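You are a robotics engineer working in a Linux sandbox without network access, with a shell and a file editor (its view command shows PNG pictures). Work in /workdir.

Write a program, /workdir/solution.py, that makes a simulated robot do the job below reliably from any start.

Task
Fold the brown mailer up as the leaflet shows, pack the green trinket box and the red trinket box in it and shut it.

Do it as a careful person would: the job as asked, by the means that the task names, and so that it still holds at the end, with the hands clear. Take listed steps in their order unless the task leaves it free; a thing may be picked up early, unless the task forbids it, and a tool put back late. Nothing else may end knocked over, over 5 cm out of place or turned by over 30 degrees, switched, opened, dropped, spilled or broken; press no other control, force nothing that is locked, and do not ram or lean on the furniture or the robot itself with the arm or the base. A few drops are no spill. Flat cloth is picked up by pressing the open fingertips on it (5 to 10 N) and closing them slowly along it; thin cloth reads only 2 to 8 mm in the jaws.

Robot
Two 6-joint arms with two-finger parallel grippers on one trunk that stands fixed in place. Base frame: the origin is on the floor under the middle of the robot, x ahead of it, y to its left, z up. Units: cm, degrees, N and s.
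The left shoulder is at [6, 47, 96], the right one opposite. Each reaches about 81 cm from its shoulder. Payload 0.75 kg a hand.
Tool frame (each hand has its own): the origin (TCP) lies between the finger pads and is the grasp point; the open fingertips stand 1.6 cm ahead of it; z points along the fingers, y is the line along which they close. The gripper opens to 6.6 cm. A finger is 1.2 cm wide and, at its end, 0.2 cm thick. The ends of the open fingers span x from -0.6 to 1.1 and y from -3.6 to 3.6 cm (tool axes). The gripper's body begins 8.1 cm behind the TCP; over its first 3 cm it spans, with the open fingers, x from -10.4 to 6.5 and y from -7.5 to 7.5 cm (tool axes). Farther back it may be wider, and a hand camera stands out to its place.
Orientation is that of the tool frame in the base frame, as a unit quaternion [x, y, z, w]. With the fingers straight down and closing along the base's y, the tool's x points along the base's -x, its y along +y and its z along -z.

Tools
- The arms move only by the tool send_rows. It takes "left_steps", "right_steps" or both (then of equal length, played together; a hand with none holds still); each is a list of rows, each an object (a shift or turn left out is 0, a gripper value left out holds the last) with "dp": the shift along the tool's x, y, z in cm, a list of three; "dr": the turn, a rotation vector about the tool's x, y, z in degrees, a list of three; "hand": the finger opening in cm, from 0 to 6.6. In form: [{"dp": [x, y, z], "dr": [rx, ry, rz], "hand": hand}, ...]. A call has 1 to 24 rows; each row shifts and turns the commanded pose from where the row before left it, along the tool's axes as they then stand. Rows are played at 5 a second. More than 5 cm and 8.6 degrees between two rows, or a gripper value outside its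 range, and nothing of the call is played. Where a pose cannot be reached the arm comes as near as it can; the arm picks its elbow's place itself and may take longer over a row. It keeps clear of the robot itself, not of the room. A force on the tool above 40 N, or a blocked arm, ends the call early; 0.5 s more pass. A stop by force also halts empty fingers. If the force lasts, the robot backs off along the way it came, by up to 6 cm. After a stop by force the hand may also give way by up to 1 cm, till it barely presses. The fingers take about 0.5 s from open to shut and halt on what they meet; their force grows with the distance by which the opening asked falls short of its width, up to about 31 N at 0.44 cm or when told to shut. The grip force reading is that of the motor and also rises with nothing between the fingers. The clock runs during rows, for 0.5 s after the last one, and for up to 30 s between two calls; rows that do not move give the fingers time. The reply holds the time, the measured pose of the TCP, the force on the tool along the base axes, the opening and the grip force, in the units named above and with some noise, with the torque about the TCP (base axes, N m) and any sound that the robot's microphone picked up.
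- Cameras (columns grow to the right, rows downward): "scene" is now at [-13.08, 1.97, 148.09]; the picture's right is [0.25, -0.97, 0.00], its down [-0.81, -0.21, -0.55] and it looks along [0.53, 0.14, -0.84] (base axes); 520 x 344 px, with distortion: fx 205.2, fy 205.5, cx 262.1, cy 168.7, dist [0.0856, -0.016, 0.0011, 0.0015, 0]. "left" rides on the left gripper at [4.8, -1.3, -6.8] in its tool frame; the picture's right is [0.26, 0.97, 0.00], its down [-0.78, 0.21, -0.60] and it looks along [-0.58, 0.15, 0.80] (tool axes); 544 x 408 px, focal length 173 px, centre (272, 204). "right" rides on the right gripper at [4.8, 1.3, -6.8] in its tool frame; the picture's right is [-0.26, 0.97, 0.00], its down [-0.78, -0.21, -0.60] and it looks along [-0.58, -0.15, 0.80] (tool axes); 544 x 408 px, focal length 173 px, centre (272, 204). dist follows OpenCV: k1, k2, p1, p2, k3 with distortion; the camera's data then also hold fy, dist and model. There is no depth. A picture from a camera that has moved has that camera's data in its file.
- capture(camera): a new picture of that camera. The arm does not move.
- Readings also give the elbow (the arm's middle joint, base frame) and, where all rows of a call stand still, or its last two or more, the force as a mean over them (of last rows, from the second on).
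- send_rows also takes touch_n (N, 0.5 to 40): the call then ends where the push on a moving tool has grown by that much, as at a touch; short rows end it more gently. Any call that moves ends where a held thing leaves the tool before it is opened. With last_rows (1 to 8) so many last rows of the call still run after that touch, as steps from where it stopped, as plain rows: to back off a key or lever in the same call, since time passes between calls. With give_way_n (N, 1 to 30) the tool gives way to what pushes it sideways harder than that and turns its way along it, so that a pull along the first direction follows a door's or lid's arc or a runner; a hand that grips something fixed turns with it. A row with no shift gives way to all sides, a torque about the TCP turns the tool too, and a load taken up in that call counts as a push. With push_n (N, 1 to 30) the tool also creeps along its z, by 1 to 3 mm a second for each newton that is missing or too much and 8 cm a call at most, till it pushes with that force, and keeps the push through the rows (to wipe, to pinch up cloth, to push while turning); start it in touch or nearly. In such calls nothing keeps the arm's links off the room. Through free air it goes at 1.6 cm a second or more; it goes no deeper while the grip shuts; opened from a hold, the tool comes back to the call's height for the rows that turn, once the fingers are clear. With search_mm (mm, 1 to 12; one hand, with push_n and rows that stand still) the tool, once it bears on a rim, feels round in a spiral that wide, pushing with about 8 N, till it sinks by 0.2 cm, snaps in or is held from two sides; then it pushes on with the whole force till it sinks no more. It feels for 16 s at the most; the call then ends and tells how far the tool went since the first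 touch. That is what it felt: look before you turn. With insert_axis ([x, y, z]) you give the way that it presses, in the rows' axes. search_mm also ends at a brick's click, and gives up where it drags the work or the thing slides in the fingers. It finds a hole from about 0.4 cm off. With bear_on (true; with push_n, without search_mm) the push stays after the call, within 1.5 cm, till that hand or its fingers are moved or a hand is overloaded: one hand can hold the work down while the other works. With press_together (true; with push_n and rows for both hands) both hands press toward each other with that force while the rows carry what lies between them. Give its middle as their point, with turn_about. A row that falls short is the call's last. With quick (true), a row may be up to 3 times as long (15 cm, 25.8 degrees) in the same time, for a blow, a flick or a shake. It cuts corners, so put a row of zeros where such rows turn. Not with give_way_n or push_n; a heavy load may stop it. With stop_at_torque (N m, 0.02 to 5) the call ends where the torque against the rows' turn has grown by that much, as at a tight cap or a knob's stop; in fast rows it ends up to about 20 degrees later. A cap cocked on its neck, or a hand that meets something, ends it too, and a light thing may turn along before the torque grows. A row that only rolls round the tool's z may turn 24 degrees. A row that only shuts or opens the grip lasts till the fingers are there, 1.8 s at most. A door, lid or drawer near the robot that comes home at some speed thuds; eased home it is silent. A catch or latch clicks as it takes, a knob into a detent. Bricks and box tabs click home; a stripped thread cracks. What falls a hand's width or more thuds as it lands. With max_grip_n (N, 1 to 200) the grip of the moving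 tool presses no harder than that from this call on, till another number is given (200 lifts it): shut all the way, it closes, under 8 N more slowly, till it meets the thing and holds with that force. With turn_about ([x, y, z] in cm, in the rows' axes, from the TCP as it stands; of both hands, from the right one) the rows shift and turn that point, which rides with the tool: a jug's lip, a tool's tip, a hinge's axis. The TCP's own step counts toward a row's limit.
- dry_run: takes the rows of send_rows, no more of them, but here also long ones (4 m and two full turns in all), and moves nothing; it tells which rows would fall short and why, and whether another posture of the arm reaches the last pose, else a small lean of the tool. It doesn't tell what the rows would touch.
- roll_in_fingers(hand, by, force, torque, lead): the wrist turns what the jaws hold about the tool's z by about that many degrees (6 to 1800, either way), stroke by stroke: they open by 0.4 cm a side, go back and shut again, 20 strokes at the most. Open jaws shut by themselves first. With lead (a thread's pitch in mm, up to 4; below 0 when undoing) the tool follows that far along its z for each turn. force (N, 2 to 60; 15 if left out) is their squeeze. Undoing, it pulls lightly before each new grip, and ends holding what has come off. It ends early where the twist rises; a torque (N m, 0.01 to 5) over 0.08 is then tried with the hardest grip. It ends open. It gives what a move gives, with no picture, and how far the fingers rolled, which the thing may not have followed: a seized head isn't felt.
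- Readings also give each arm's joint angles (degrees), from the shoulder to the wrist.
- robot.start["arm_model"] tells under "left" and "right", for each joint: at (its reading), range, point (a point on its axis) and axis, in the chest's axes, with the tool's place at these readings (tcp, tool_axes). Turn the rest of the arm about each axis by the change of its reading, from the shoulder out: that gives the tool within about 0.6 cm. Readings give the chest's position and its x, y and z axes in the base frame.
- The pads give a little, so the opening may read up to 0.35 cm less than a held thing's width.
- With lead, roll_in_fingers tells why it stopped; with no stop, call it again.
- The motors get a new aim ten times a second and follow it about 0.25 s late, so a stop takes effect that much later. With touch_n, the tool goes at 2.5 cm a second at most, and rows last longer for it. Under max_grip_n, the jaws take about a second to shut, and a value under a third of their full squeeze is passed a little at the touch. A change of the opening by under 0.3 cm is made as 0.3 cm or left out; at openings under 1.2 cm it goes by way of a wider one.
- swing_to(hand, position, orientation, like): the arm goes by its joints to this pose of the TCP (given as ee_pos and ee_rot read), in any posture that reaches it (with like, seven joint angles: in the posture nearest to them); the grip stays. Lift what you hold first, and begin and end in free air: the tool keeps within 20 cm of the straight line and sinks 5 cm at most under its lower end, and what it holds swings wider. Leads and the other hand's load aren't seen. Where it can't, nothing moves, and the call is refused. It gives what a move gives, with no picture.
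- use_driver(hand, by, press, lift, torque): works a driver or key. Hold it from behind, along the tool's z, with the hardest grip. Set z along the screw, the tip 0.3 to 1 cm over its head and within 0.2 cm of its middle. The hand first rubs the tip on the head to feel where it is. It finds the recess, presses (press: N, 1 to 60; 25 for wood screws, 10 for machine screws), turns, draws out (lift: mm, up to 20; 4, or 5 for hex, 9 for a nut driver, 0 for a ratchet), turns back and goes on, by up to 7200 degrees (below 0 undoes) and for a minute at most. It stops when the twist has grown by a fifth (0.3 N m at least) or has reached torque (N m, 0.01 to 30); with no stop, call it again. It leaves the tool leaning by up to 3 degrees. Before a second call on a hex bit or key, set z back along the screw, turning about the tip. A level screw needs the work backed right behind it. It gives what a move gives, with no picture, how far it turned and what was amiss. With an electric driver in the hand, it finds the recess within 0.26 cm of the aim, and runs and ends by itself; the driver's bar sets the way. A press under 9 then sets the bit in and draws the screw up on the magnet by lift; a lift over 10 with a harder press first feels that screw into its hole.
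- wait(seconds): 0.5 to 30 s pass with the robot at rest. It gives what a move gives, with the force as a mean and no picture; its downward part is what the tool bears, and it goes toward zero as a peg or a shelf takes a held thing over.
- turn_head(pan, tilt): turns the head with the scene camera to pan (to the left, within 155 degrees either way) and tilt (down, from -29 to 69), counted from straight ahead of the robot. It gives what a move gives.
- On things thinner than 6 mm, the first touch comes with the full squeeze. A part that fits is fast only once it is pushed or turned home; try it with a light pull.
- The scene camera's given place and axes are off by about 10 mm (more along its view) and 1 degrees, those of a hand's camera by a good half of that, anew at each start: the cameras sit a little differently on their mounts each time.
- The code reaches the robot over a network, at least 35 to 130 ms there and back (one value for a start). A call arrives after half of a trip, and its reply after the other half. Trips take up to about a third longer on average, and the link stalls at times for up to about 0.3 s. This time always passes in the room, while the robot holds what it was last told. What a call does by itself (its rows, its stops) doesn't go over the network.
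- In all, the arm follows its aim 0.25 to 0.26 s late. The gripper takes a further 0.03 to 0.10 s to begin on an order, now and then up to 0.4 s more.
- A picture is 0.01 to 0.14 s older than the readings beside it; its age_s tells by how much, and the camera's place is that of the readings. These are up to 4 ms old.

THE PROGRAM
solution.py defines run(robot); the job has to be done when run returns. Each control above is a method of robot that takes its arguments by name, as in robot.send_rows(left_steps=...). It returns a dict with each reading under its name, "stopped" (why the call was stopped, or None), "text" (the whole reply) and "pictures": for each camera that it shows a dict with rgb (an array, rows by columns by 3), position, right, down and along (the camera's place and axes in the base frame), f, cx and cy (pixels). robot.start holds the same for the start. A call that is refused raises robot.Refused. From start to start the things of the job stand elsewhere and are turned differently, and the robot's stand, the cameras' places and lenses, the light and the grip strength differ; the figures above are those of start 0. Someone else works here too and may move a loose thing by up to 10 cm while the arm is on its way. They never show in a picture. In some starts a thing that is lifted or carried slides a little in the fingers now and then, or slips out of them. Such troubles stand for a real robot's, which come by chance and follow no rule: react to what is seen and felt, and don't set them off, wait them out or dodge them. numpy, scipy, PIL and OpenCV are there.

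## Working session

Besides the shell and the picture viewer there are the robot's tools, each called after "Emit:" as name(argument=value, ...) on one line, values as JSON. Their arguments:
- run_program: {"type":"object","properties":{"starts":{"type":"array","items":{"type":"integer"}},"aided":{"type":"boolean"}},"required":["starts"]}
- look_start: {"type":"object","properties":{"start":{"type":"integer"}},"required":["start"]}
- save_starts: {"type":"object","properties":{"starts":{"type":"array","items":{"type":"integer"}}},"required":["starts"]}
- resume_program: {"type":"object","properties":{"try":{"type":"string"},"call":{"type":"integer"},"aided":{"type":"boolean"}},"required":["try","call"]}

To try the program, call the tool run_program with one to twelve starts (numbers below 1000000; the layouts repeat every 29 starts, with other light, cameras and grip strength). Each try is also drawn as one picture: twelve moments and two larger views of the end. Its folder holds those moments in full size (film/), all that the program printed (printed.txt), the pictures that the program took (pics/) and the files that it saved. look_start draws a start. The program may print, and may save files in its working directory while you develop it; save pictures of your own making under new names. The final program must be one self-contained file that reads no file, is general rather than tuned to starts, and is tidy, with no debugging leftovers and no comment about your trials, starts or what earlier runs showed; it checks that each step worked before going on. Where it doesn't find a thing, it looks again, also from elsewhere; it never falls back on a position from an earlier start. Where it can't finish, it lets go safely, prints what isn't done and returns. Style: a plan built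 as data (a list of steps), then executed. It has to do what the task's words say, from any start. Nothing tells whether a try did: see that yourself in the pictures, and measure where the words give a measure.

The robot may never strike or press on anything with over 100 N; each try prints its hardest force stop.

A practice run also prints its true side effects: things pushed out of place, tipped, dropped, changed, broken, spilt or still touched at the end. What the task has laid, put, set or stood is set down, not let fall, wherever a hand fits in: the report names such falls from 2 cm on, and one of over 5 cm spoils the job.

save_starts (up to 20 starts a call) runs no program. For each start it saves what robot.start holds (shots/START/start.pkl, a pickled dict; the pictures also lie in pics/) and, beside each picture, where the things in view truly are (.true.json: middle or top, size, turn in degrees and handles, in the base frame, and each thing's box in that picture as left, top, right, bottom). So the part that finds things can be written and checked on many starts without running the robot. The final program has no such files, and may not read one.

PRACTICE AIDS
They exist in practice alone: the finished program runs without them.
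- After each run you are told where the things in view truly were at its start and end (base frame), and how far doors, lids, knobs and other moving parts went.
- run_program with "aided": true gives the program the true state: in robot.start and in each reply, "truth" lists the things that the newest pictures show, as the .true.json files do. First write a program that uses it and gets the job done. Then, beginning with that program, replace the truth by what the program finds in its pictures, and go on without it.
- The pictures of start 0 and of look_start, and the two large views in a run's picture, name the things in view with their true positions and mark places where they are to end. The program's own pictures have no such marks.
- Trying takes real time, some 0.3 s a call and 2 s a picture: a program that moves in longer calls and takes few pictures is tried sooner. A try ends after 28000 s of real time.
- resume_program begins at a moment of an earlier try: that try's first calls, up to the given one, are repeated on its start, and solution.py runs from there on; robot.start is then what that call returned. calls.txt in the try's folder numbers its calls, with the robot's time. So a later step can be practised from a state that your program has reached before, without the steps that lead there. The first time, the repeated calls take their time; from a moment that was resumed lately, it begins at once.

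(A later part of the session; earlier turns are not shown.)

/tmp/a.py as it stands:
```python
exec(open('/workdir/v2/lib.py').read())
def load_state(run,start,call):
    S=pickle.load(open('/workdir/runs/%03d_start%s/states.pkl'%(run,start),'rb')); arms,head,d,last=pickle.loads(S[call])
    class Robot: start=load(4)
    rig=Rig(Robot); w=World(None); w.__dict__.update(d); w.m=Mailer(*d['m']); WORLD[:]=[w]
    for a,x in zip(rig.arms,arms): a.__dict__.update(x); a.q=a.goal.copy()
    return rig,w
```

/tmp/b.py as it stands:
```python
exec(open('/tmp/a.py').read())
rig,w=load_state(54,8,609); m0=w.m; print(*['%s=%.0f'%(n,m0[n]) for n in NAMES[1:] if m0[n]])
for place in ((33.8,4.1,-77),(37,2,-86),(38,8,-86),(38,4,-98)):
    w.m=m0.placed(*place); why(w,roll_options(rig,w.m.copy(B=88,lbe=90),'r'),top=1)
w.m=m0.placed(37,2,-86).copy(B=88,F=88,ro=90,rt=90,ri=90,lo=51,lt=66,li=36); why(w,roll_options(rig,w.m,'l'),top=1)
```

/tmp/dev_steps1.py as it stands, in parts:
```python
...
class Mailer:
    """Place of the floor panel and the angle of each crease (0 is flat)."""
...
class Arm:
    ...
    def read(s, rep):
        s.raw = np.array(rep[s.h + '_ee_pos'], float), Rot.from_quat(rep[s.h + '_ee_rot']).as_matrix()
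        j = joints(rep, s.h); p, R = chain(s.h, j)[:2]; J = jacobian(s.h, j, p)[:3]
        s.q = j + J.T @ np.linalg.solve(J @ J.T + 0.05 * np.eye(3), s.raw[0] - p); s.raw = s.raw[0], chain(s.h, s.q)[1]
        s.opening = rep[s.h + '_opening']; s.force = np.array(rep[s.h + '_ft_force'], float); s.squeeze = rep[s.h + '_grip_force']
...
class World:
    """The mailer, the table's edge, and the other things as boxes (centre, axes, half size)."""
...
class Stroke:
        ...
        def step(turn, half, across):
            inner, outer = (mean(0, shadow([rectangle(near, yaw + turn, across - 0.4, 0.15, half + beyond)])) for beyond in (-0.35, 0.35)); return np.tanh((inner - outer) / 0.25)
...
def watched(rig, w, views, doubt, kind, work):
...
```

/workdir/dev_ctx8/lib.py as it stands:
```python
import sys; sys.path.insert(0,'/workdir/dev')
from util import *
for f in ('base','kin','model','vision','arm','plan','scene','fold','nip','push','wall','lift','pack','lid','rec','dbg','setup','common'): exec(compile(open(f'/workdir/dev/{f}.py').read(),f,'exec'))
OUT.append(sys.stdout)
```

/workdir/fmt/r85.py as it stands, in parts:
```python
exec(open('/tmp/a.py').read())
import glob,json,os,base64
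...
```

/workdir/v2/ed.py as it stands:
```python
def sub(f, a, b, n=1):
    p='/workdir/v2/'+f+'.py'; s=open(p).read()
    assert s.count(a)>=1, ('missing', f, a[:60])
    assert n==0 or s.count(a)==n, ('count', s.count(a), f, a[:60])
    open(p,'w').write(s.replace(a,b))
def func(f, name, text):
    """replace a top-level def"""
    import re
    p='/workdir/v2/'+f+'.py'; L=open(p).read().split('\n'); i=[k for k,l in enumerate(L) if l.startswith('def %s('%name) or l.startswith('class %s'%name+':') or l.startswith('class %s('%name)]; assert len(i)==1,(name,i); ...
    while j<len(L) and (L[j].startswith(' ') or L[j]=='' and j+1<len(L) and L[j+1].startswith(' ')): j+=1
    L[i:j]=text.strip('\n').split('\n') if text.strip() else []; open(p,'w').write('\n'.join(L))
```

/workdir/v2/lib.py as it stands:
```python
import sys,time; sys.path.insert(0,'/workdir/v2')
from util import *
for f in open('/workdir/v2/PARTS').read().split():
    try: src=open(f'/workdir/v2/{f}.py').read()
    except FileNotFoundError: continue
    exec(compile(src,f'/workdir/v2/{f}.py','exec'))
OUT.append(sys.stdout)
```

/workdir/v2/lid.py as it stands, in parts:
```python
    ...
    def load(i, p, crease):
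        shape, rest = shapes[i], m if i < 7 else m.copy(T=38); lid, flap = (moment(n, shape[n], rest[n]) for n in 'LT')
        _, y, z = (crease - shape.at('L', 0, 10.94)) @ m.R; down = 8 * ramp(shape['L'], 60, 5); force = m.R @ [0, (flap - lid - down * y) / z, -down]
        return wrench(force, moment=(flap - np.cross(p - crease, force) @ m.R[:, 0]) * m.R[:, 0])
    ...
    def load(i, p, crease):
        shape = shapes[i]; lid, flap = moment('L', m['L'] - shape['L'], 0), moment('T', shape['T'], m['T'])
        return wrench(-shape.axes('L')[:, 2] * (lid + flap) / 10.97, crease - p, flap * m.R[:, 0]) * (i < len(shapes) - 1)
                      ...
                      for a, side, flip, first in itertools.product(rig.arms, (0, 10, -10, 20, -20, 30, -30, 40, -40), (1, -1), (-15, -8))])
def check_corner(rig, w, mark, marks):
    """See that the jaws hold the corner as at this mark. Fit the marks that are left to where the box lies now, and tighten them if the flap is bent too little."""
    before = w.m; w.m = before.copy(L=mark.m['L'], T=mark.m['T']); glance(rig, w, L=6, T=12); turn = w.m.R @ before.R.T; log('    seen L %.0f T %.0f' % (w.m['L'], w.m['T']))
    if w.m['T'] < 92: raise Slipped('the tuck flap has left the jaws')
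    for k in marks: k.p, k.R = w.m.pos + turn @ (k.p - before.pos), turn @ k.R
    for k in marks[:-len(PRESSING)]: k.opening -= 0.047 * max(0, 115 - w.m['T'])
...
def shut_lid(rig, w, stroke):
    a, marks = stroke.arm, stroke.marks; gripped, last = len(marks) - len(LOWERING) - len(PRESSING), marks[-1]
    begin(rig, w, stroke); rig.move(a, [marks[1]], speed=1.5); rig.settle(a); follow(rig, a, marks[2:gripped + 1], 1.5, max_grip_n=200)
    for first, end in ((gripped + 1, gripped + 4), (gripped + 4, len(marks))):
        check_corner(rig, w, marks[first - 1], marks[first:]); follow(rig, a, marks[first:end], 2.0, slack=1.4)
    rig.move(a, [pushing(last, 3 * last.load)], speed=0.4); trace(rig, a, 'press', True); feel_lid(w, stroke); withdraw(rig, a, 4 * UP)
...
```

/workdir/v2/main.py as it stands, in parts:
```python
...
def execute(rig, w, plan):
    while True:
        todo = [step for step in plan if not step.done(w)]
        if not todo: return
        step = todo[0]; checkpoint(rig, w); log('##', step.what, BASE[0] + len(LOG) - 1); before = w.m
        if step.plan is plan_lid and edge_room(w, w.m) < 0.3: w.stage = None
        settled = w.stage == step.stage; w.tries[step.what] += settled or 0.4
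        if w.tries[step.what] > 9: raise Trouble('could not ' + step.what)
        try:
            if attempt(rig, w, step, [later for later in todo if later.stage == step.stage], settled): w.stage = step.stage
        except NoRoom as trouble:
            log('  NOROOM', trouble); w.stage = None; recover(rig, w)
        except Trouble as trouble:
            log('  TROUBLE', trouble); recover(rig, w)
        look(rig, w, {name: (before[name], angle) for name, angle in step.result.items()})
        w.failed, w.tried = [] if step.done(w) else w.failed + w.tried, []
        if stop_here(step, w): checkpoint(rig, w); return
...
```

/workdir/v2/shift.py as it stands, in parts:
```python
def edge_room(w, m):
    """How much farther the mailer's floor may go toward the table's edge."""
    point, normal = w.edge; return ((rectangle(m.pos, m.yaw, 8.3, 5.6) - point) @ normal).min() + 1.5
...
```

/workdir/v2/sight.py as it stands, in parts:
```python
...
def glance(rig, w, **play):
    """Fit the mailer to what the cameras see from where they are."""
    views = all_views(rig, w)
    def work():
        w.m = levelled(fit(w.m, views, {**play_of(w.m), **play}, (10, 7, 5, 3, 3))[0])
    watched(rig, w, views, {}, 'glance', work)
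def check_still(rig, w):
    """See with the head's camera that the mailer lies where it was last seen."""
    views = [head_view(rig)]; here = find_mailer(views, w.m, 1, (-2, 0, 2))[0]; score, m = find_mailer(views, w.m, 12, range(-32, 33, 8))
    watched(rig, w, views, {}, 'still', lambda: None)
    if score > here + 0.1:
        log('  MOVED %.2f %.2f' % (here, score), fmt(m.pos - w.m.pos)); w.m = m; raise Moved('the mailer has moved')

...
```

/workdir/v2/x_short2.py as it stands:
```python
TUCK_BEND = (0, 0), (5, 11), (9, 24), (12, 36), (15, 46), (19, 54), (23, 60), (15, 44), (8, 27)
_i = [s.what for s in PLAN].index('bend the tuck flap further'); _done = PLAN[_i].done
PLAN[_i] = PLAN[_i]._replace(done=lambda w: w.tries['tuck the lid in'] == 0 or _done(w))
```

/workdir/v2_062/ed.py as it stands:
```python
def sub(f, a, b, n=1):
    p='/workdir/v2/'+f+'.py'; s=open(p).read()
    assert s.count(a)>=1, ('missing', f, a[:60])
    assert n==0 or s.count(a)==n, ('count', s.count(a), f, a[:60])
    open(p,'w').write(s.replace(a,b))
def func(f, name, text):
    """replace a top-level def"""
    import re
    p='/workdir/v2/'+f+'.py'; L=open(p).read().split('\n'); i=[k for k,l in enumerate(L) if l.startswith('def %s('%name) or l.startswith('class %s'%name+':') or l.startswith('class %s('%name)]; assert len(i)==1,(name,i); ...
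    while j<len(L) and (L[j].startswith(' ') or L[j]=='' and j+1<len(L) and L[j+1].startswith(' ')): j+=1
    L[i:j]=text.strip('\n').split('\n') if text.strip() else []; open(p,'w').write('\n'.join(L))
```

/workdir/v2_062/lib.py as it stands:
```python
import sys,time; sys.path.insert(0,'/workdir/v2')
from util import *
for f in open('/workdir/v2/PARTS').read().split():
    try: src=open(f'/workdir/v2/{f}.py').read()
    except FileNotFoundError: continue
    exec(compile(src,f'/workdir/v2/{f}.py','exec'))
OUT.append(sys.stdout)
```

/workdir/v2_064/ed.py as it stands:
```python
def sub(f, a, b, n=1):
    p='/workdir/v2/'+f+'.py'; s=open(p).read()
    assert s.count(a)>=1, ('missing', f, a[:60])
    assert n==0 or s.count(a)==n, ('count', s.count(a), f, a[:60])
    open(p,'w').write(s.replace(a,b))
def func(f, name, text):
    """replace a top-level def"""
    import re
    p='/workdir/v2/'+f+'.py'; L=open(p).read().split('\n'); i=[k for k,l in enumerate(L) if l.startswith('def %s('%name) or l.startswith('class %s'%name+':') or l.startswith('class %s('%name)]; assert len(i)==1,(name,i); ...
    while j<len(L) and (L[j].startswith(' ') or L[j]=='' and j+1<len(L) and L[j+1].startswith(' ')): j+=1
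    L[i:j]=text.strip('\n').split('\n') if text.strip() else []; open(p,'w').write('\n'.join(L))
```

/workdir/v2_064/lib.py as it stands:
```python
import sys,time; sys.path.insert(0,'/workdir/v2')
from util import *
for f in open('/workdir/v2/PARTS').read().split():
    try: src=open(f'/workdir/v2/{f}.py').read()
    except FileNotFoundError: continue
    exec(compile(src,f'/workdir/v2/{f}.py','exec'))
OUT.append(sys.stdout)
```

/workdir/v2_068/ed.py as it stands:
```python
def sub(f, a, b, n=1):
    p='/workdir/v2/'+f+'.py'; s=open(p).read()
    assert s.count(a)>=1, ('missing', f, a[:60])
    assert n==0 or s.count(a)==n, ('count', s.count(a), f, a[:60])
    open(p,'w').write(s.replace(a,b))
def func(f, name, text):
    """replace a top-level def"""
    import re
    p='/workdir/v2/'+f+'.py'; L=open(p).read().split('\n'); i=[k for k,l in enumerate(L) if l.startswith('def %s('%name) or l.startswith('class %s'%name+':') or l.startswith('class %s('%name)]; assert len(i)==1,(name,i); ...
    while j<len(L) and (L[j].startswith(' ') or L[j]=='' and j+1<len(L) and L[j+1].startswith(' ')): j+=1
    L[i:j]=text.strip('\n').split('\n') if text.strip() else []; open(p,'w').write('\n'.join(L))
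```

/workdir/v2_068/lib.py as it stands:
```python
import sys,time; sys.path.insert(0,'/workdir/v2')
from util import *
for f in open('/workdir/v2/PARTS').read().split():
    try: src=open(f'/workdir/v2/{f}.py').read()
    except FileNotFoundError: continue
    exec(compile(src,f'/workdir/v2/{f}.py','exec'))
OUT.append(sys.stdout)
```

View /workdir/runs/075_start85/film.png

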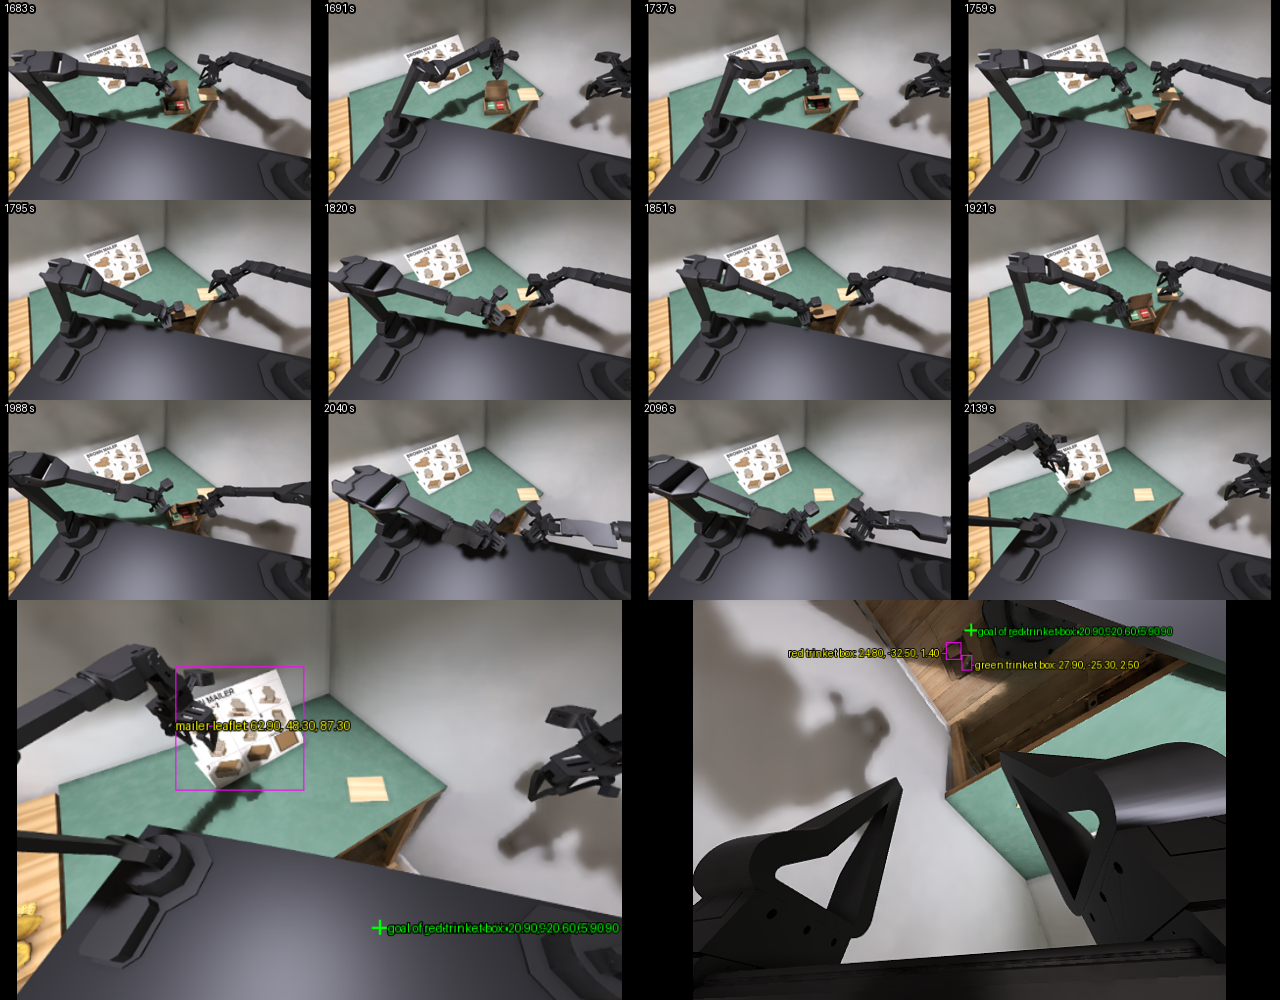

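```bash
cd /workdir && sed -n '14,47p;72,122p' runs/075_start85/out.txt | cut -c1-230
```

```text
  => F=90 B=90 L=10 T=23 lfe=90 lbe=90 lo=90 lt=90 li=90 lw=91 rfe=90 rbe=90 ro=90 rt=90 ri=90 rw=91 |38.5 2.6 -73 [193, 250, 193]
    trinket red 1.87 [39.8 -0.4 75.4] 106
    trinket red 1.69 [39.6 0.0 75.4] 108
    trinket green 1.45 [37.8 5.7 75.4] 108
    trinket green 1.65 [37.6 6.1 75.4] 106
## tuck the lid in 1058
  plan left cost 0.2 gap 1.00 z[0.3 -0.2 -0.9] x[-0.9 -0.1 -0.3] 
    f x[0 0 0] l1064 [0.1 4.8 18.4] e[1 1 -1] F[6 4 1] o4.6 g0 
    f x[-1 0 1] l1065 [-0.7 4.3 16.8] e[-7 12 -9] F[7 4 2] o4.6 g1 
    f x[0 -1 1] l1066 [-0.9 4.1 16.2] e[-9 15 -8] F[6 5 2] o4.6 g0 
    f x[0 -1 1] l1067 [-0.8 3.5 15.7] e[-8 14 -6] F[6 4 2] o4.6 g0 
    f x[0 -1 1] l1068 [-0.6 2.9 15.1] e[-6 11 -4] F[1 1 1] o4.6 g0 
    f x[0 -1 1] l1069 [-0.5 2.7 14.8] e[-5 9 0] F[-5 -2 6] o4.6 g1 
    f x[1 -1 0] l1070 [-0.2 2.2 14.1] e[-2 1 -1] F[-6 -4 6] o4.6 g2 
    f x[1 -1 0] l1071 [-0.2 2.1 13.1] e[-2 3 -5] F[-2 0 3] o3.4 g0 
    glance L=36 |38.8 2.4 -72 [106, 112, 195]
    seen L 36 T 113
    f x[0 0 0] l1075 [-0.3 0.5 12.4] e[-3 1 -4] F[5 3 1] o3.4 g0 
    f x[1 0 1] l1076 [-0.1 -0.6 12.0] e[-1 2 1] F[6 3 1] o3.4 g0 
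    f x[1 0 1] l1077 [0.0 -1.4 11.1] e[0 4 3] F[4 2 1] o3.4 g0 
    glance T=108 |39.6 2.0 -72 [5, 14, 34]
    seen L 47 T 108
    f x[0 0 0] l1081 [0.1 -2.1 9.6] e[1 3 0] F[0 0 5] o3.0 g0 
    f x[-1 -1 0] l1082 [0.1 -2.6 8.9] e[1 2 2] F[1 0 4] o3.0 g0 
    f x[-1 -1 0] l1083 [0.0 -3.2 7.8] e[0 -1 1] F[1 2 4] o3.0 g0 
    f x[-1 -1 0] l1084 [0.0 -3.3 7.1] e[0 0 1] F[-1 0 4] o3.0 g0 
    f x[-1 -1 0] l1085 [-0.3 -3.3 7.1] e[-3 4 0] F[0 0 1] o4.5 g0 
    f x[0 -1 -1] l1086 [-0.5 -4.4 7.0] e[-5 0 -5] F[0 0 -1] o5.6 g0 
    f x[1 -1 0] l1087 [-0.3 -4.9 7.4] e[-3 -1 -4] F[-4 0 2] o6.2 g0 
    f x[2 -1 1] l1088 [0.1 -5.1 6.7] e[1 0 -1] F[0 0 4] o6.2 g0 
    f x[1 -1 1] l1089 [0.1 -5.2 6.1] e[1 0 4] F[-2 0 8] o6.2 g0 
    press l1090 [0.1 -5.2 6.1] e[1 0 4] F[-2 0 17] o6.2 g0 
    mis [0, 0, 2] 2
  => F=90 B=90 L=53 T=21 lfe=90 lbe=90 lo=90 lt=90 li=90 lw=89 rfe=90 rbe=90 ro=90 rt=90 ri=90 rw=90 |30.9 -0.9 -66 [141, 129, 146]
## open the lid again 1146
  plan right cost 6.0 gap 0.79 z[-0.9 0.5 -0.1] x[-0.5 -0.8 0.3] hold [-8.0 -4.5 5.9] z[0.5 0.0 -0.9]
    hold l1151 [-8.1 -4.5 5.8] e[0 0 0] F[-4 0 14] o0.0 g24 
    glance |31.5 -1.0 -66 [65, 101, 51]
  plan right cost 1.6 gap 0.79 z[-0.9 0.5 -0.2] x[-0.5 -0.8 0.3] 
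    f x[0 0 0] r1164 [0.0 -4.8 12.9] e[0 1 2] F[1 -1 2] o0.2 g33 
    f x[0 0 0] r1165 [-0.1 -3.6 14.4] e[-1 0 0] F[-1 -1 -3] o0.2 g33 
    f x[0 0 -1] r1166 [0.0 -2.1 15.7] e[0 -1 0] F[-1 -1 -4] o0.2 g33 
    f x[0 0 -1] r1167 [0.0 -0.4 16.8] e[0 -1 0] F[-1 -1 -4] o0.2 g33 
    f x[0 0 -1] r1168 [0.0 1.5 17.6] e[0 0 0] F[1 -6 0] o0.2 g33 
    f x[0 1 -1] r1169 [0.0 3.5 18.2] e[0 -1 0] F[0 -6 1] o0.2 g33 
    f x[0 1 -1] r1170 [0.0 5.6 18.3] e[0 0 1] F[1 -6 1] o0.2 g33 
    f x[0 1 -1] r1171 [0.0 7.7 18.2] e[0 0 1] F[1 -6 2] o0.2 g33 
    f x[0 1 -1] r1172 [0.0 4.6 18.3] e[0 1 0] F[-2 6 0] o0.2 g33 
    mis [45, 33, 19] 3
  => F=90 B=90 T=36 lfe=90 lbe=90 lo=90 lt=90 li=90 lw=90 rfe=90 rbe=90 ro=90 rt=90 ri=90 rw=92 |31.5 -1.0 -66 [121, 11, 38]
    trinket red 1.85 [33.8 -4.2 75.4] 115
    trinket red 1.75 [33.5 -3.7 75.4] 115
    trinket green 1.42 [30.5 2.8 75.4] 121
    trinket green 1.54 [30.4 3.2 75.4] 121
## make room for the lid 1183
  plan right cost 11.5 gap -0.23 z[-0.3 0.4 -0.9] x[-0.9 0.3 0.4] hold [-8.0 -3.0 5.9] z[0.4 -0.2 -0.9]
    hold l1193 [-8.0 -3.0 5.8] e[0 0 0] F[-3 -1 13] o0.0 g26 
    on r1205 [-2.7 0.7 2.8] e[2 0 -1] F[4 -4 9] o0.0 g26 
    nudged 1.0 r1206 [-2.3 0.7 3.0] e[-4 0 1] F[-4 2 2] o0.0 g26 
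    nudged 1.8 r1207 [-2.1 0.7 3.0] e[-2 0 1] F[-1 -1 3] o0.0 g25 
    nudged 2.6 r1208 [-0.9 1.4 2.9] e[10 7 0] F[-1 3 0] o0.0 g26 
  => F=90 B=90 L=5 T=23 lfe=90 lbe=90 lo=90 lt=90 li=90 lw=93 rfe=90 rbe=90 ro=90 rt=90 ri=90 rw=90 |31.7 -1.3 -65 [200, 194, 110]
    trinket red 1.83 [34.1 -4.5 75.4] 117
    trinket red 1.87 [34.0 -4.0 75.4] 115
    trinket green 1.59 [30.9 2.0 75.4] 115
    trinket green 1.69 [30.7 2.6 75.4] 117
## bend the tuck flap further 1219
  plan left cost 1.0 gap 1.00 z[0.3 0.4 -0.8] x[-0.9 0.2 -0.3] hold [8.0 -3.0 5.9] z[-0.5 0.0 -0.9]
    hold r1228 [8.7 -4.1 4.5] e[2 -1 -2] F[0 -3 17] o0.0 g26 
    glance |31.2 -1.7 -65 [38, 3, 49]
  plan left cost 0.2 gap 1.00 z[0.3 0.4 -0.8] x[-0.9 0.2 -0.3] 
    f x[0 0 0] l1240 [-0.2 3.9 18.0] e[-2 1 -1] F[-6 0 0] o0.0 g26 
    f x[1 0 0] l1241 [-0.1 6.4 18.1] e[-1 7 -2] F[1 1 -2] o0.0 g26 
    f x[1 -1 1] l1242 [0.0 5.6 18.5] e[0 2 5] F[0 1 1] o0.0 g26 
    f x[1 -1 -1] l1243 [0.1 5.3 18.4] e[1 2 6] F[-3 0 5] o0.0 g25 
    f x[1 -1 -2] l1244 [-0.1 5.2 18.0] e[-1 4 4] F[-2 -2 6] o0.0 g26 
    f x[1 -1 -2] l1245 [0.0 4.6 19.0] e[0 0 19] F[-14 -2 17] o0.0 g26 
    f x[1 0 -2] l1246 [0.3 3.5 20.2] e[3 -10 34] F[-16 -5 27] o0.0 g25 
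  TROUBLE the left hand is held up
    mis [143, 49, 12] 3
  => F=90 B=90 L=5 T=23 lfe=90 lbe=90 lo=90 lt=90 li=90 lw=92 rfe=90 rbe=90 ro=90 rt=90 ri=90 rw=90 |20.6 -5.3 -80 [1, 4, 18]
    mis [160, 152, 0] 3
  => F=90 B=90 L=5 T=23 lfe=90 lbe=90 lo=90 lt=90 li=90 lw=92 rfe=90 rbe=90 ro=90 rt=90 ri=90 rw=90 |20.5 -5.0 -82 [0, 2, 2]
    board 0.70 55.1 -19.5 74.6 104
    mis [89, 51, 6] 3
```

```bash
cd /workdir && cat v2/rec.py | sed -n 1,124p | cut -c1-260; ls runs/075_start85 | head -20; for r in runs/06[468]_start* runs/07[0-5]_start*; do [ -f $r/out.txt ] && echo $r $(grep -B1 "seen L" $r/out.txt | grep -v '^--' | sed -E 's/.*(\[[0-9, ]+\])$/\1/; s/ +seen//' | tr '\n' ' '); done
```

```text
import pickle, time, traceback, base64, sys
np.set_printoptions(precision=2, suppress=True, linewidth=200)
LOG = []; OUT = []; HEARD = []; WORLD = []; BASE = [0]; LOOKS = []; TRUTH = {}; SEEN = {}; T0 = time.time(); STATES = {}
RESUME = []; STOP = None; STEPS = [999]; OVERRIDE = False; DETAIL = True
def SABOTAGE(rig, a): pass
def log(*a):
    if not OUT: OUT.append(open('out.txt', 'w', buffering=1))
    print(*a, file=OUT[0])
def record(rig, rep):
    HEARD.extend(l for l in rep.get('text', '').split('\n') if any(x in l.lower() for x in ('sound', 'hear', 'click', 'thud')))
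    TRUTH.update({t['name']: dict(t, stamp=len(LOG)) for t in rep.get('truth', [])})
    LOG.append(({k: v for k, v in rep.items() if k not in ('text', 'pictures')}, {a.h: (a.q.copy(), getattr(a, 'goal', None)) for a in rig.arms}))
def save_log():
    log('END calls %d real %.0f s cpu %.0f s' % (len(LOG), time.time() - T0, time.process_time())); pickle.dump(LOG, open('log.pkl', 'wb')); pickle.dump(LOOKS, open('looks.pkl', 'wb')); pickle.dump(STATES, open('states.pkl', 'wb'))
SHORT = {'front wall': 'F', 'back wall': 'B', 'lid': 'L', 'tuck flap': 'T'}
for _s in ('left', 'right'):
    for _n, _a in [('front ear', 'fe'), ('back ear', 'be'), ('outer wall', 'o'), ('wall top', 't'), ('inner wall', 'i'), ('lid wing', 'w')]:
        SHORT[_s + ' ' + _n] = _s[0] + _a
def angles(full=False):
    T = {t['name'].replace('brown mailer', '').strip() or 'floor': t for t in TRUTH.values()}
    new = {SHORT[n]: t['now'] for n, t in sorted(T.items()) if n in SHORT and abs(t['now'] - (0 if full else SEEN.get(SHORT[n], 0))) > (2.4 if full else 1.4)}; SEEN.update(new)
    s = ' '.join('%s=%.0f' % x for x in new.items())
    if 'floor' in T:
        f = T['floor']; x = np.r_[f['centre'][:2], f['yaw'] / 8, f['tilt'] / 8]
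        if full or abs(x - SEEN.get('floor', 0)).max() > 0.12: SEEN['floor'] = x; s += ' |%s %.0f' % (fmt(f['centre'][:2]), f['yaw']) + (' t%d' % f['tilt'] if f['tilt'] else '')
    return s
def fmt(v, k=1): return ' '.join('%.*f' % (k, round(x, k) + 0.0) for x in v)
def trace(rig, a, tag='', shoot=False):
    if not DETAIL and not shoot: return
    ACTED[0] = len(LOG)
    m = WORLD[0].m; p, R = a.pose(); g, G = a.pose(a.goal); o = m.pos * [1, 1, 0] + TABLE_Z * UP
    log('    %s %s%d [%s] e[%s] F[%s] o%.1f g%.0f' % (tag, a.h[0], BASE[0] + len(LOG) - 1, fmt((p - o) @ m.R), fmt((p - g) @ m.R * 10, 0), fmt(a.force @ m.R, 0), a.opening, a.squeeze), angles(), *HEARD); HEARD.clear()
def plain(m): return m.pos.copy(), m.R.copy(), m.ang.copy()
def state_of(rig, w):
    return pickle.dumps(([{k: getattr(a, k) for k in ('zero', 'base', 'tip', 'cam_p', 'cam_R', 'sag', 'side', 'load', 'goal', 'planted', 'cmd')} for a in rig.arms], rig.head, dict(w.__dict__, m=plain(w.m)), [plain(x) for x in LAST]))
def checkpoint(rig, w): STATES[BASE[0] + len(LOG) - 1] = state_of(rig, w)
def resumed(robot):
    if RESUME: robot.start = robot.wait(seconds=0.5)
def restore(rig, w):
    WORLD[:] = [w]
    if not RESUME: return False
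    states = [(c, pickle.loads(base64.b64decode(x))) for c, x in RESUME]
    call, (arms, rig.head, d, last) = min(states, key=lambda s: sum(abs(x['goal'] - a.q).sum() for a, x in zip(rig.arms, s[1][0])))
    BASE[0] = call + 1; w.__dict__.update(d); w.m = Mailer(*d['m']); LAST[:] = [Mailer(*x) for x in last]; w.tries.clear()
    for a, x in zip(rig.arms, arms): a.__dict__.update(x)
    rig.picture('scene')
    return True
def stop_here(step, w):
    STEPS[0] -= 1
    return STEPS[0] <= 0 or STOP and STOP in step.what and step.done(w)
def pack_view(v):
    return dict(png=cv2.imencode('.png', v.rgb)[1], f=v.f, c=v.c, dist=v.dist, eye=v.eye.copy(), axes=v.axes.copy(), info=v.info, hidden=cv2.imencode('.png', v.hidden)[1], h=v.arm and v.arm.h)
def unpack_view(d):
    v = View(dict(rgb=cv2.imdecode(d['png'], 1), f=d['f'][0], fy=d['f'][1], cx=d['c'][0] + 0.5, cy=d['c'][1] + 0.5, dist=d['dist']), d['eye'], d['axes']); v.info = d['info']; v.hidden = cv2.imdecode(d['hidden'], 0); v.arm = d['h']; v.classify()
    return v
LAST = []; ACTED = [0]
def truth_prior(w, since):
    fresh = [t for t in TRUTH.values() if t['stamp'] >= since]; base = LAST[0].copy() if LAST else w.m.copy(); base.ang = w.m.ang.copy()
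    t = true_mailer(fresh, base); m = (LAST[1] if LAST else w.m).copy(); m.ang = t.ang.copy()
    if LAST: m.pos = m.pos + m.R @ LAST[0].R.T @ (t.pos - LAST[0].pos); m.R = t.R @ LAST[0].R.T @ m.R
    return t, m, [SHORT[n] for n in (x['name'].replace('brown mailer', '').strip() for x in fresh) if n in SHORT]
def watched(rig, w, views, doubt, kind, work):
    entry = dict(kind=kind, call=BASE[0] + len(LOG) - 1, views=[pack_view(v) for v in views], m=plain(w.m), doubt=doubt, truth=dict(TRUTH), things=dict(w.things), packed=set(w.packed), edge=w.edge); LOOKS.append(entry)
    before = w.m; ok = work(); entry['got'] = entry['best'] = plain(w.m)
    if kind == 'still': return ok
    if not TRUTH:
        log('  =>' if kind == 'look' else '    glance', *['%s=%.0f' % (n, w.m[n]) for n in NAMES[1:] if (abs(w.m[n]) > 3 if kind == 'look' else abs(w.m[n] - before[n]) > 3)], '|%s %.0f' % (fmt(w.m.pos[:2]), w.m.yaw), [int(v.support) for v in views]); return ok
    t, prior, fresh = truth_prior(w, ACTED[0] + 2 if kind == 'look' else len(LOG) - 5); d = w.m.ang - prior.ang; off = np.r_[(w.m.pos - prior.pos)[:2], w.m.yaw - prior.yaw]; entry['fresh'] = fresh
    wrong = abs(d).max() > 12 or abs(off * [1, 1, 0.25]).max() > 0.8; support = [int(v.support) for v in views]
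    if wrong and OVERRIDE:
        m = fit(prior, views, {'*': 1.5})[0]; m.ang = (m.ang + prior.ang) / 2; w.m = Mailer(m.pos, Rz(m.yaw), m.ang); ok = True
    entry['best'] = w.m.pos.copy(), w.m.R.copy(), prior.ang
    if kind == 'look' and abs(off * [1, 1, 0.25]).max() < 0.8: LAST[:] = t, w.m.copy()
    log('  =>' if kind == 'look' else '    glance', angles(kind == 'look'), '| fit', fmt(off), support, *['%s%+.0f' % (n, x) for n, x in zip(NAMES, d) if abs(x) > 3], 'WRONG' * int(wrong))
    return ok
def against_truth(w, name, c, yaw):
    t = TRUTH.get(name + ' trinket box')
    if not t: return '[%s] %.0f' % (fmt(c), yaw)
    if not LAST: return '[%s] %.0f true [%s] %.0f' % (fmt(c), yaw, fmt(t['centre']), t['yaw'])
    A = LAST[1].R @ LAST[0].R.T; e = LAST[1].pos + A @ (np.array(t['centre']) - LAST[0].pos); e[2] = t['centre'][2]
    return 'err [%s] %.0f in mailer [%s] %.0f tilt %s' % (fmt(c - e), (yaw - t['yaw'] - yaw_of(A) + 90) % 180 - 90, fmt((e - w.m.pos) @ w.m.R), (t['yaw'] + yaw_of(A) - w.m.yaw + 90) % 180 - 90, t.get('tilt'))
def keep_view(w, v): LOOKS.append(dict(kind='trinket', call=BASE[0] + len(LOG) - 1, views=[pack_view(v)], m=plain(w.m), truth=dict(TRUTH), things=dict(w.things)))
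def overlay(v, m, k=2):
    im = cv2.resize(v.rgb, None, fx=k, fy=k, interpolation=cv2.INTER_CUBIC)
    ix, u, n, behind = outline(v, m.frames())
    for p, bh in zip(u, behind): cv2.circle(im, tuple(np.round((p + .5) * k - .5).astype(int).tolist()), 1, (0, 0, 255) if bh else (255, 0, 0), -1)
    return im
def true_mailer(truth, m=None):
    T = {t['name'].replace('brown mailer', '').strip() or 'floor': t for t in truth}
    m = Mailer([0, 0, 0], np.eye(3)) if m is None else m.copy()
    if 'floor' in T: m.pos = np.r_[T['floor']['centre'][:2], TABLE_Z + THICK / 2]; m.R = Rz(T['floor']['yaw'])
    for n, t in T.items():
        if n in SHORT: m[SHORT[n]] = t['now']
    if 'floor' in T and T['floor']['tilt'] == 0:
        fl = [(np.array(t['centre'][:2]), n) for n, t in T.items() if n in SHORT and not np.any(abs(m.ang[LINEAGE[IDX[SHORT[n]]]]) > 1)]
        if len(fl) > 3:
            CEN = dict(F=(0, -8.3), B=(0, 8.3), L=(0, 16.44), T=(0, 24.2), rfe=(10.46, -8.17), rbe=(10.46, 8.17), ro=(11, 0), rt=(13.98, 0), ri=(16.9, 0), rw=(9.13, 16.55))
            CEN.update({'l' + k[1:]: (-x, y) for k, (x, y) in list(CEN.items()) if k[0] == 'r'})
            A = np.array([complex(*CEN[SHORT[n]]) for p, n in fl] + [0]); B = np.array([complex(*p) for p, n in fl] + [complex(*m.pos[:2])])
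            r = ((B - B.mean()) * np.conj(A - A.mean())).sum(); r /= abs(r); c = B.mean() - r * A.mean()
            m.pos[:2] = c.real, c.imag; m.R = Rz(np.degrees(np.angle(r)))
    return m
def describe(w, s):
    m = w.m; k = s.marks[1]; h = s.hold
    log('  plan', s.arm.h, 'cost %.1f gap %.2f z[%s] x[%s]' % (s.cost, s.gap, fmt(k.R[:, 2] @ m.R), fmt(k.R[:, 0] @ m.R)), 'hold [%s] z[%s]' % (fmt((h.marks[-1].p - m.pos) @ m.R), fmt(h.marks[-1].R[:, 2] @ m.R)) if h else '')
def why(w, options, other=None, top=3):
    out = []; fails = {}
    for cost, a, make, counted in options:
        marks = make(); qs = joints_for(a, marks)
        if not qs:
            for i, k in enumerate(marks):
                q = a.solve(k.p, k.R); bad = 'far' if q is None else ','.join('q%d' % j for j in range(6) if not LIMITS[j, 0] <= q[j] <= LIMITS[j, 1])
                if bad: fails[a.h[0] + str(i) + bad] = fails.get(a.h[0] + str(i) + bad, 0) + 1; break
            continue
        P = [Posture(a, q, k.opening) for k, q in zip(marks, qs)]
        G = [(g, i, n) for i, (k, p) in enumerate(zip(marks, P)) for n, g in zip(['table', 'card', 'forearm'] + list(w.things), w.gaps(p, cloud_of(k.m), k.touch))] + [(p.apart(other), i, 'other') for i, (k, p) in enumerate(zip(marks, P)) if other and not k.alo
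        g, i, n = min(G)
        if n == 'card':
            k = marks[i]; X, own = cloud_of(k.m); f, b = hand_gaps((X - k.p) @ k.R, k.opening); f = np.where([NAMES[j] in k.touch for j in own], 9, f - 0.4); b = b - 0.7
            n = ('finger-' + NAMES[own[f.argmin()]]) if f.min() < b.min() else 'body-' + NAMES[own[b.argmin()]]
        out.append((-min(g, 0.3) * 10 + cost - counted + max(map(strain, qs)), '%s c%.1f s%.1f gap %.2f mark %d %s z[%s] x[%s] last z[%s]' % (a.h, cost - counted, max(map(strain, qs)), g, i, n, fmt(marks[1].R[:, 2] @ w.m.R), fmt(marks[1].R[:, 0] @ w.m.R), fmt(
    log('  ', len(out), 'reachable;', str(fails)[:100])
    for _, s in sorted(out)[:top]: log('   ', s)
calls.txt
film
film.png
log.pkl
looks.pkl
out.txt
pics
printed.txt
solution.py
states.pkl
runs/064_start30 glance | fit 0.1 -0.2 0.2 [102, 168, 224] L 14 T 121 glance | fit 0.0 -0.2 -0.1 [72, 183, 203] L 41 T 124
runs/064_start33 glance L=13 T=125 | fit 0.0 -0.3 -0.7 [91, 126, 138] T-8 rw+4 L 15 T 117 glance | fit -0.1 -0.4 -0.5 [102, 109, 105] T-6 rw+5 L 38 T 119 glance | fit -0.2 0.1 -0.2 [85, 119, 131] T-6 L 17 T 116 glance | fit -0.2 0.1 0.0 [94, 125, 94] L 41 T 120
runs/064_start34 glance | fit 0.0 0.0 0.0 [114, 102, 138] T-4 L 18 T 115 glance | fit 0.0 -0.1 0.3 [117, 100, 103] L 45 T 116
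runs/064_start36 glance | fit 0.0 -0.1 0.2 [118, 139, 167] T-15 ri+4 WRONG L 12 T 113 glance | fit 0.0 -0.3 -0.6 [97, 123, 145] T-19 ri+4 WRONG L 36 T 115
runs/064_start38 glance | fit 0.1 -0.3 -0.3 [106, 102, 177] L 15 T 120 glance | fit 0.1 -0.2 -0.3 [85, 118, 159] L 41 T 123
runs/064_start39 glance | fit -0.1 -0.2 0.2 [104, 102, 175] T-12 rt-3 ri+4 WRONG L 14 T 114 glance | fit 0.0 -0.4 0.5 [119, 93, 162] T-9 rt-3 ri+4 L 39 T 119
runs/064_start42 glance | fit 0.0 0.0 0.0 [95, 137, 223] T-6 L 17 T 108 glance | fit 0.0 -0.1 0.4 [87, 151, 170] L 45 T 117 glance | fit -0.1 0.0 0.0 [102, 149, 230] L 15 T 120 glance | fit -0.2 0.0 -0.1 [100, 154, 166] L 43 T 117
runs/064_start44 glance | fit 0.0 -0.3 0.7 [101, 133, 206] L 15 T 120 glance | fit 0.1 0.0 -0.2 [85, 144, 196] L 41 T 121
runs/064_start48 glance | fit -0.2 0.0 0.2 [100, 0, 245] L 13 T 121 glance | fit -0.1 -0.1 0.2 [117, 71, 192] L 41 T 125
runs/064_start50 glance | fit 0.0 -0.3 0.0 [113, 113, 131] L 18 T 114 glance | fit 0.1 -0.1 -0.3 [98, 109, 110] T-4 L 41 T 125 glance | fit 0.0 -0.1 -0.1 [204, 119, 162] lw-4 L 29 T 111 glance | fit -0.1 -0.1 0.8 [199, 132, 149] lw-4 L 46 T 119
runs/064_start53 glance | fit 0.0 -0.1 0.6 [99, 125, 184] T-11 L 15 T 113 glance | fit 0.0 -0.1 -0.4 [101, 109, 166] T-8 L 41 T 117
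runs/064_start56 glance | fit 0.0 -0.1 -0.5 [110, 126, 215] L 17 T 117 glance | fit 0.1 -0.2 -1.0 [97, 144, 161] L 45 T 117 glance | fit -0.1 0.0 -0.4 [103, 155, 209] T-4 L 18 T 119 glance | fit 0.0 0.0 0.2 [93, 132, 152] T-4 L 45 T 115
runs/066_start58 [98, 79, 194] L 16 T 113 [87, 75, 149] L 44 T 113
runs/066_start59 [101, 90, 143] L 13 T 120 [91, 100, 118] L 39 T 117 [82, 96, 134] L 31 T 105 [87, 55, 89] L 53 T 100 [109, 61, 129] L 24 T 106 [80, 11, 82] L 50 T 115 [104, 0, 110] L 23 T 107 [76, 0, 84] L 47 T 111 [106, 16, 105] L 25 T 109 [78, 13, 78] L 48 T 112
runs/066_start60 [112, 140, 146] L 17 T 114 [84, 156, 143] L 35 T 125
runs/066_start61 [100, 124, 145] L 17 T 115 [88, 126, 146] L 39 T 116
runs/066_start62 [106, 147, 152] L 13 T 114 [97, 148, 116] L 40 T 121
runs/066_start63 [107, 185, 153] L 14 T 114 [96, 188, 132] L 41 T 123
runs/066_start64 [94, 80, 216] L 15 T 119 [94, 64, 176] L 42 T 118
runs/066_start65 [104, 173, 229] L 13 T 116 [100, 197, 171] L 40 T 118
runs/066_start66 [114, 158, 214] L 13 T 116 [107, 164, 178] L 40 T 117
runs/066_start67 [100, 123, 207] L 15 T 114 [95, 114, 154] L 42 T 118
runs/066_start68 [110, 76, 208] L 14 T 121 [100, 72, 156] L 37 T 117
runs/066_start69 [90, 162, 207] L 18 T 113 [101, 152, 179] L 41 T 117
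runs/068_start70 [107, 139, 152] L 13 T 116 [94, 144, 151] L 38 T 125
runs/068_start71 [86, 128, 207] L 18 T 113 [96, 137, 196] L 39 T 119
runs/068_start72 [81, 109, 175] L 18 T 115 [89, 99, 138] L 44 T 119
runs/068_start73 [116, 0, 175] L 15 T 114 [104, 0, 133] L 42 T 120
runs/068_start74 [106, 165, 203] L 11 T 111 [97, 121, 164] L 41 T 112
runs/068_start75 [82, 183, 138] L 15 T 112 [84, 155, 85] L 46 T 119
runs/068_start76 [90, 108, 207] L 13 T 117 [99, 99, 164] L 40 T 118
runs/068_start77 [101, 125, 203] L 14 T 116 [107, 137, 163] L 41 T 120
runs/068_start78 [105, 168, 239] L 21 T 108 [85, 172, 186] L 46 T 118
runs/068_start79 [92, 168, 209] L 14 T 109 [93, 215, 149] L 39 T 125
runs/068_start80 [98, 103, 217] L 13 T 112 [96, 123, 172] L 44 T 116
runs/068_start81 [96, 111, 140] L 20 T 111 [90, 116, 119] L 42 T 119
runs/070_start90
runs/072_start85 glance T=128 | fit 0.1 0.0 0.8 [129, 117, 205] L 11 T 125 glance | fit 1.1 0.4 1.2 [53, 106, 148] L+8 T-26 WRONG L 44 T 111
runs/073_start85 glance | fit 0.0 -0.1 -0.4 [113, 108, 212] L 20 T 113 glance | fit 0.2 -0.2 -1.1 [118, 26, 107] L 52 T 119
runs/074_start85 glance |41.7 3.3 -69 | fit 0.2 0.0 0.0 [82, 34, 197] T+89 WRONG L 24 T 116 glance | fit 6.9 2.6 -7.1 [4, 0, 21] L+17 T+82 WRONG L 46 T 111 glance | fit -0.1 0.1 0.5 [101, 0, 146] T+75 WRONG L 43 T 122 glance | fit -0.7 0.1 0.1 [9, 0, 51] L-8 T+67 WRONG L 54 T 114
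runs/075_start85 [106, 112, 195] L 36 T 113 [5, 14, 34] L 47 T 108
```

```bash
cd /workdir && cat > /tmp/er.py <<'EOF'
exec(open('/tmp/a.py').read())
import re,glob
for d in sorted(glob.glob('/workdir/runs/06[68]_start*')):
    S=pickle.load(open(d+'/states.pkl','rb')); out=[]
    for c in sorted(S):
        dd=pickle.loads(S[c])[2]; w=World(None); w.__dict__.update(dd); w.m=Mailer(*dd['m']); out.append((edge_room(w,w.m),w.stage))
    print(d[-11:], ' '.join('%s:%.1f'%(s,min(e for e,t in out if t==s)) for s in ('blank','walls','box','lid') if any(t==s for e,t in out)), 'last %.1f'%out[-1][0])
EOF
cd /tmp && python3 er.py
```

```text
066_start58 blank:4.0 walls:4.0 box:6.1 last 6.3
066_start59 blank:1.8 walls:1.9 box:1.2 last 5.9
066_start60 blank:10.4 walls:5.3 box:3.6 last 3.6
066_start61 blank:11.7 walls:5.2 box:4.2 last 4.2
066_start62 blank:1.7 walls:1.6 box:2.4 last 2.4
066_start63 blank:1.5 walls:1.4 box:-0.8 last -0.8
066_start64 blank:1.6 walls:1.4 box:0.9 last 1.4
066_start65 blank:3.5 walls:3.6 box:2.3 last 2.3
066_start66 blank:1.2 walls:1.3 box:0.0 last 0.0
066_start67 blank:1.2 walls:1.3 box:1.4 last 1.8
066_start68 blank:1.3 walls:0.8 box:-0.8 last -0.8
066_start69 blank:1.4 walls:1.3 box:0.2 last 0.2
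068_start70 blank:1.8 walls:1.7 box:2.3 lid:-0.2 last -0.2
068_start71 blank:1.6 walls:1.6 box:1.6 lid:1.8 last 2.1
068_start72 blank:1.3 walls:1.1 box:1.1 lid:-0.2 last -0.2
068_start73 blank:4.2 walls:4.2 box:7.4 lid:6.7 last 6.7
068_start74 blank:4.0 walls:4.0 box:7.0 lid:4.8 last 4.8
068_start75 blank:3.6 walls:3.5 box:6.1 lid:5.6 last 5.6
068_start76 blank:1.0 walls:1.0 box:2.8 lid:1.5 last 1.5
068_start77 blank:1.5 walls:1.5 box:2.5 lid:1.6 last 1.6
068_start78 blank:3.6 walls:3.3 box:4.9 lid:4.9 last 5.5
068_start79 blank:4.6 walls:4.3 box:4.7 lid:2.9 last 2.9
068_start80 blank:1.5 walls:1.4 box:3.4 lid:2.4 last 2.4
068_start81 blank:1.1 walls:1.1 box:1.7 lid:1.5 last 2.8
```

```bash
cd /workdir && cat > /tmp/e78.py <<'EOF'
exec(open('/workdir/v2/ed.py').read())
sub('main',"if step.plan is plan_lid and edge_room(w, w.m) < 0.3: w.stage = None","if step.plan and edge_room(w, w.m) < (0.3 if step.plan is plan_lid else -1.2): w.stage = None")
sub('sight',"    if score > here + 0.1:\n","    if score > here + 0.1 and edge_room(w, m) > -4:\n")
sub('sight',"""    watched(rig, w, views, {}, 'glance', work)
""","""    watched(rig, w, views, {}, 'glance', work)
    return {v.arm: v.support for v in views}
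""")
sub('sight','"""Fit the mailer to what the cameras see from where they are."""','"""Fit the mailer to what the cameras see from where they are. Returns how much of its contour each arm\'s camera bears out."""')
sub('lid',"def check_corner(rig, w, mark, marks):","def check_corner(rig, w, a, mark, marks):")
sub('lid',"glance(rig, w, L=6, T=12); turn","support = glance(rig, w, L=6, T=12); turn")
sub('lid',"if w.m['T'] < 92: raise","if w.m['T'] < 92 or support[a] < 30: raise")
sub('lid',"check_corner(rig, w, marks[first - 1]","check_corner(rig, w, a, marks[first - 1]")
EOF
python3 /tmp/e78.py; python3 b.py 069_start85:1028 steps=8 extra=x_short2.py
```

```text
resume 069_start85 at call 1028
```

Emit:
resume_program(try="069_start85", call=1028)

```text
start 85: the program ran to its end; ended at 1856 s after 101 calls; force stops 0; side effects: parcel on the floor; trinket green on the floor; trinket red on the floor; picture: runs/076_start85/film.png
truly, at the start (base frame, cm): brown mailer middle [30.4, 13.5, 74.1], turned -66.0 degrees; green trinket box middle [50.6, 1.9, 75.7], turned -74.0 degrees; brown mailer inside top [30.8, 13.7, 74.3], turned -66.0 degrees; red trinket box middle [52.6, -5.2, 75.7], turned -74.0 degrees; brown mailer left lid wing middle [41.7, 28.7, 74.1], turned to 0.0 degrees (shut 90.0, open 0.0); mailer leaflet middle [62.9, 48.3, 87.3], turned -37.0 degrees; brown mailer right inner wall middle [37.4, -1.9, 74.1], turned to 0.0 degrees (shut 90.0, open 0.0); brown mailer tuck flap middle [52.4, 23.5, 74.1], turned to -0.0 degrees (shut 90.0, open 0.0); brown mailer right wall top middle [36.2, 0.8, 74.1], turned to 0.0 degrees (shut 90.0, open 0.0); brown mailer lid middle [45.4, 20.3, 74.1], turned to -0.0 degrees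 (shut 90.0, open 0.0); brown mailer right front ear middle [27.3, 0.6, 74.1], turned to -0.0 degrees (shut 90.0, open 0.0); brown mailer left back ear middle [33.5, 26.4, 74.1], turned to 0.0 degrees (shut 90.0, open 0.0); brown mailer right outer wall middle [35.0, 3.5, 74.1], turned to -0.0 degrees (shut 90.0, open 0.0); brown mailer back wall middle [38.0, 17.0, 74.1], turned to -0.0 degrees (shut 90.0, open 0.0); goods board middle [51.6, -1.7, 74.3], turned -74.0 degrees; brown mailer right back ear middle [42.2, 7.4, 74.1], turned to 0.0 degrees (shut 90.0, open 0.0)
truly, at the end (base frame, cm): green trinket box middle [22.9, -23.5, 3.1], turned 113.0 degrees; red trinket box middle [21.2, -17.7, 3.3], turned 150.0 degrees; mailer leaflet middle [62.9, 48.3, 87.3], turned -37.0 degrees
truly, parts that move: brown mailer left lid wing turns from 90 (shut) to 0 (open) degrees: 0 at the start, 0 to 90.9 on the way, 90.8 at the end; brown mailer right inner wall turns from 90 (shut) to 0 (open) degrees: 0 at the start, 0 to 88.4 on the way, 88.4 at the end; brown mailer tuck flap turns from 90 (shut) to 0 (open) degrees: -0 at the start, -0.5 to 57.4 on the way, 24.2 at the end; brown mailer right wall top turns from 90 (shut) to 0 (open) degrees: 0 at the start, 0 to 90.8 on the way, 90.8 at the end; brown mailer lid turns from 90 (shut) to 0 (open) degrees: -0 at the start, -0.1 to 31.7 on the way, 9.3 at the end; brown mailer right front ear turns from 90 (shut) to 0 (open) degrees: -0 at the start, -0 to -0 on the way, -0 at the end; brown mailer left back ear turns from 90 (shut) to 0 (open) degrees: 0 at the start, 0 to 0 on the way, 0 at the end; brown mailer right outer wall turns from 90 (shut) to 0 (open) degrees: -0 at the start, -0 to 89.5 on the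 way, 89.5 at the end
Giving up: the mailer does not look as it should
Not done: open the lid again; tuck the lid in; press the lid shut
```

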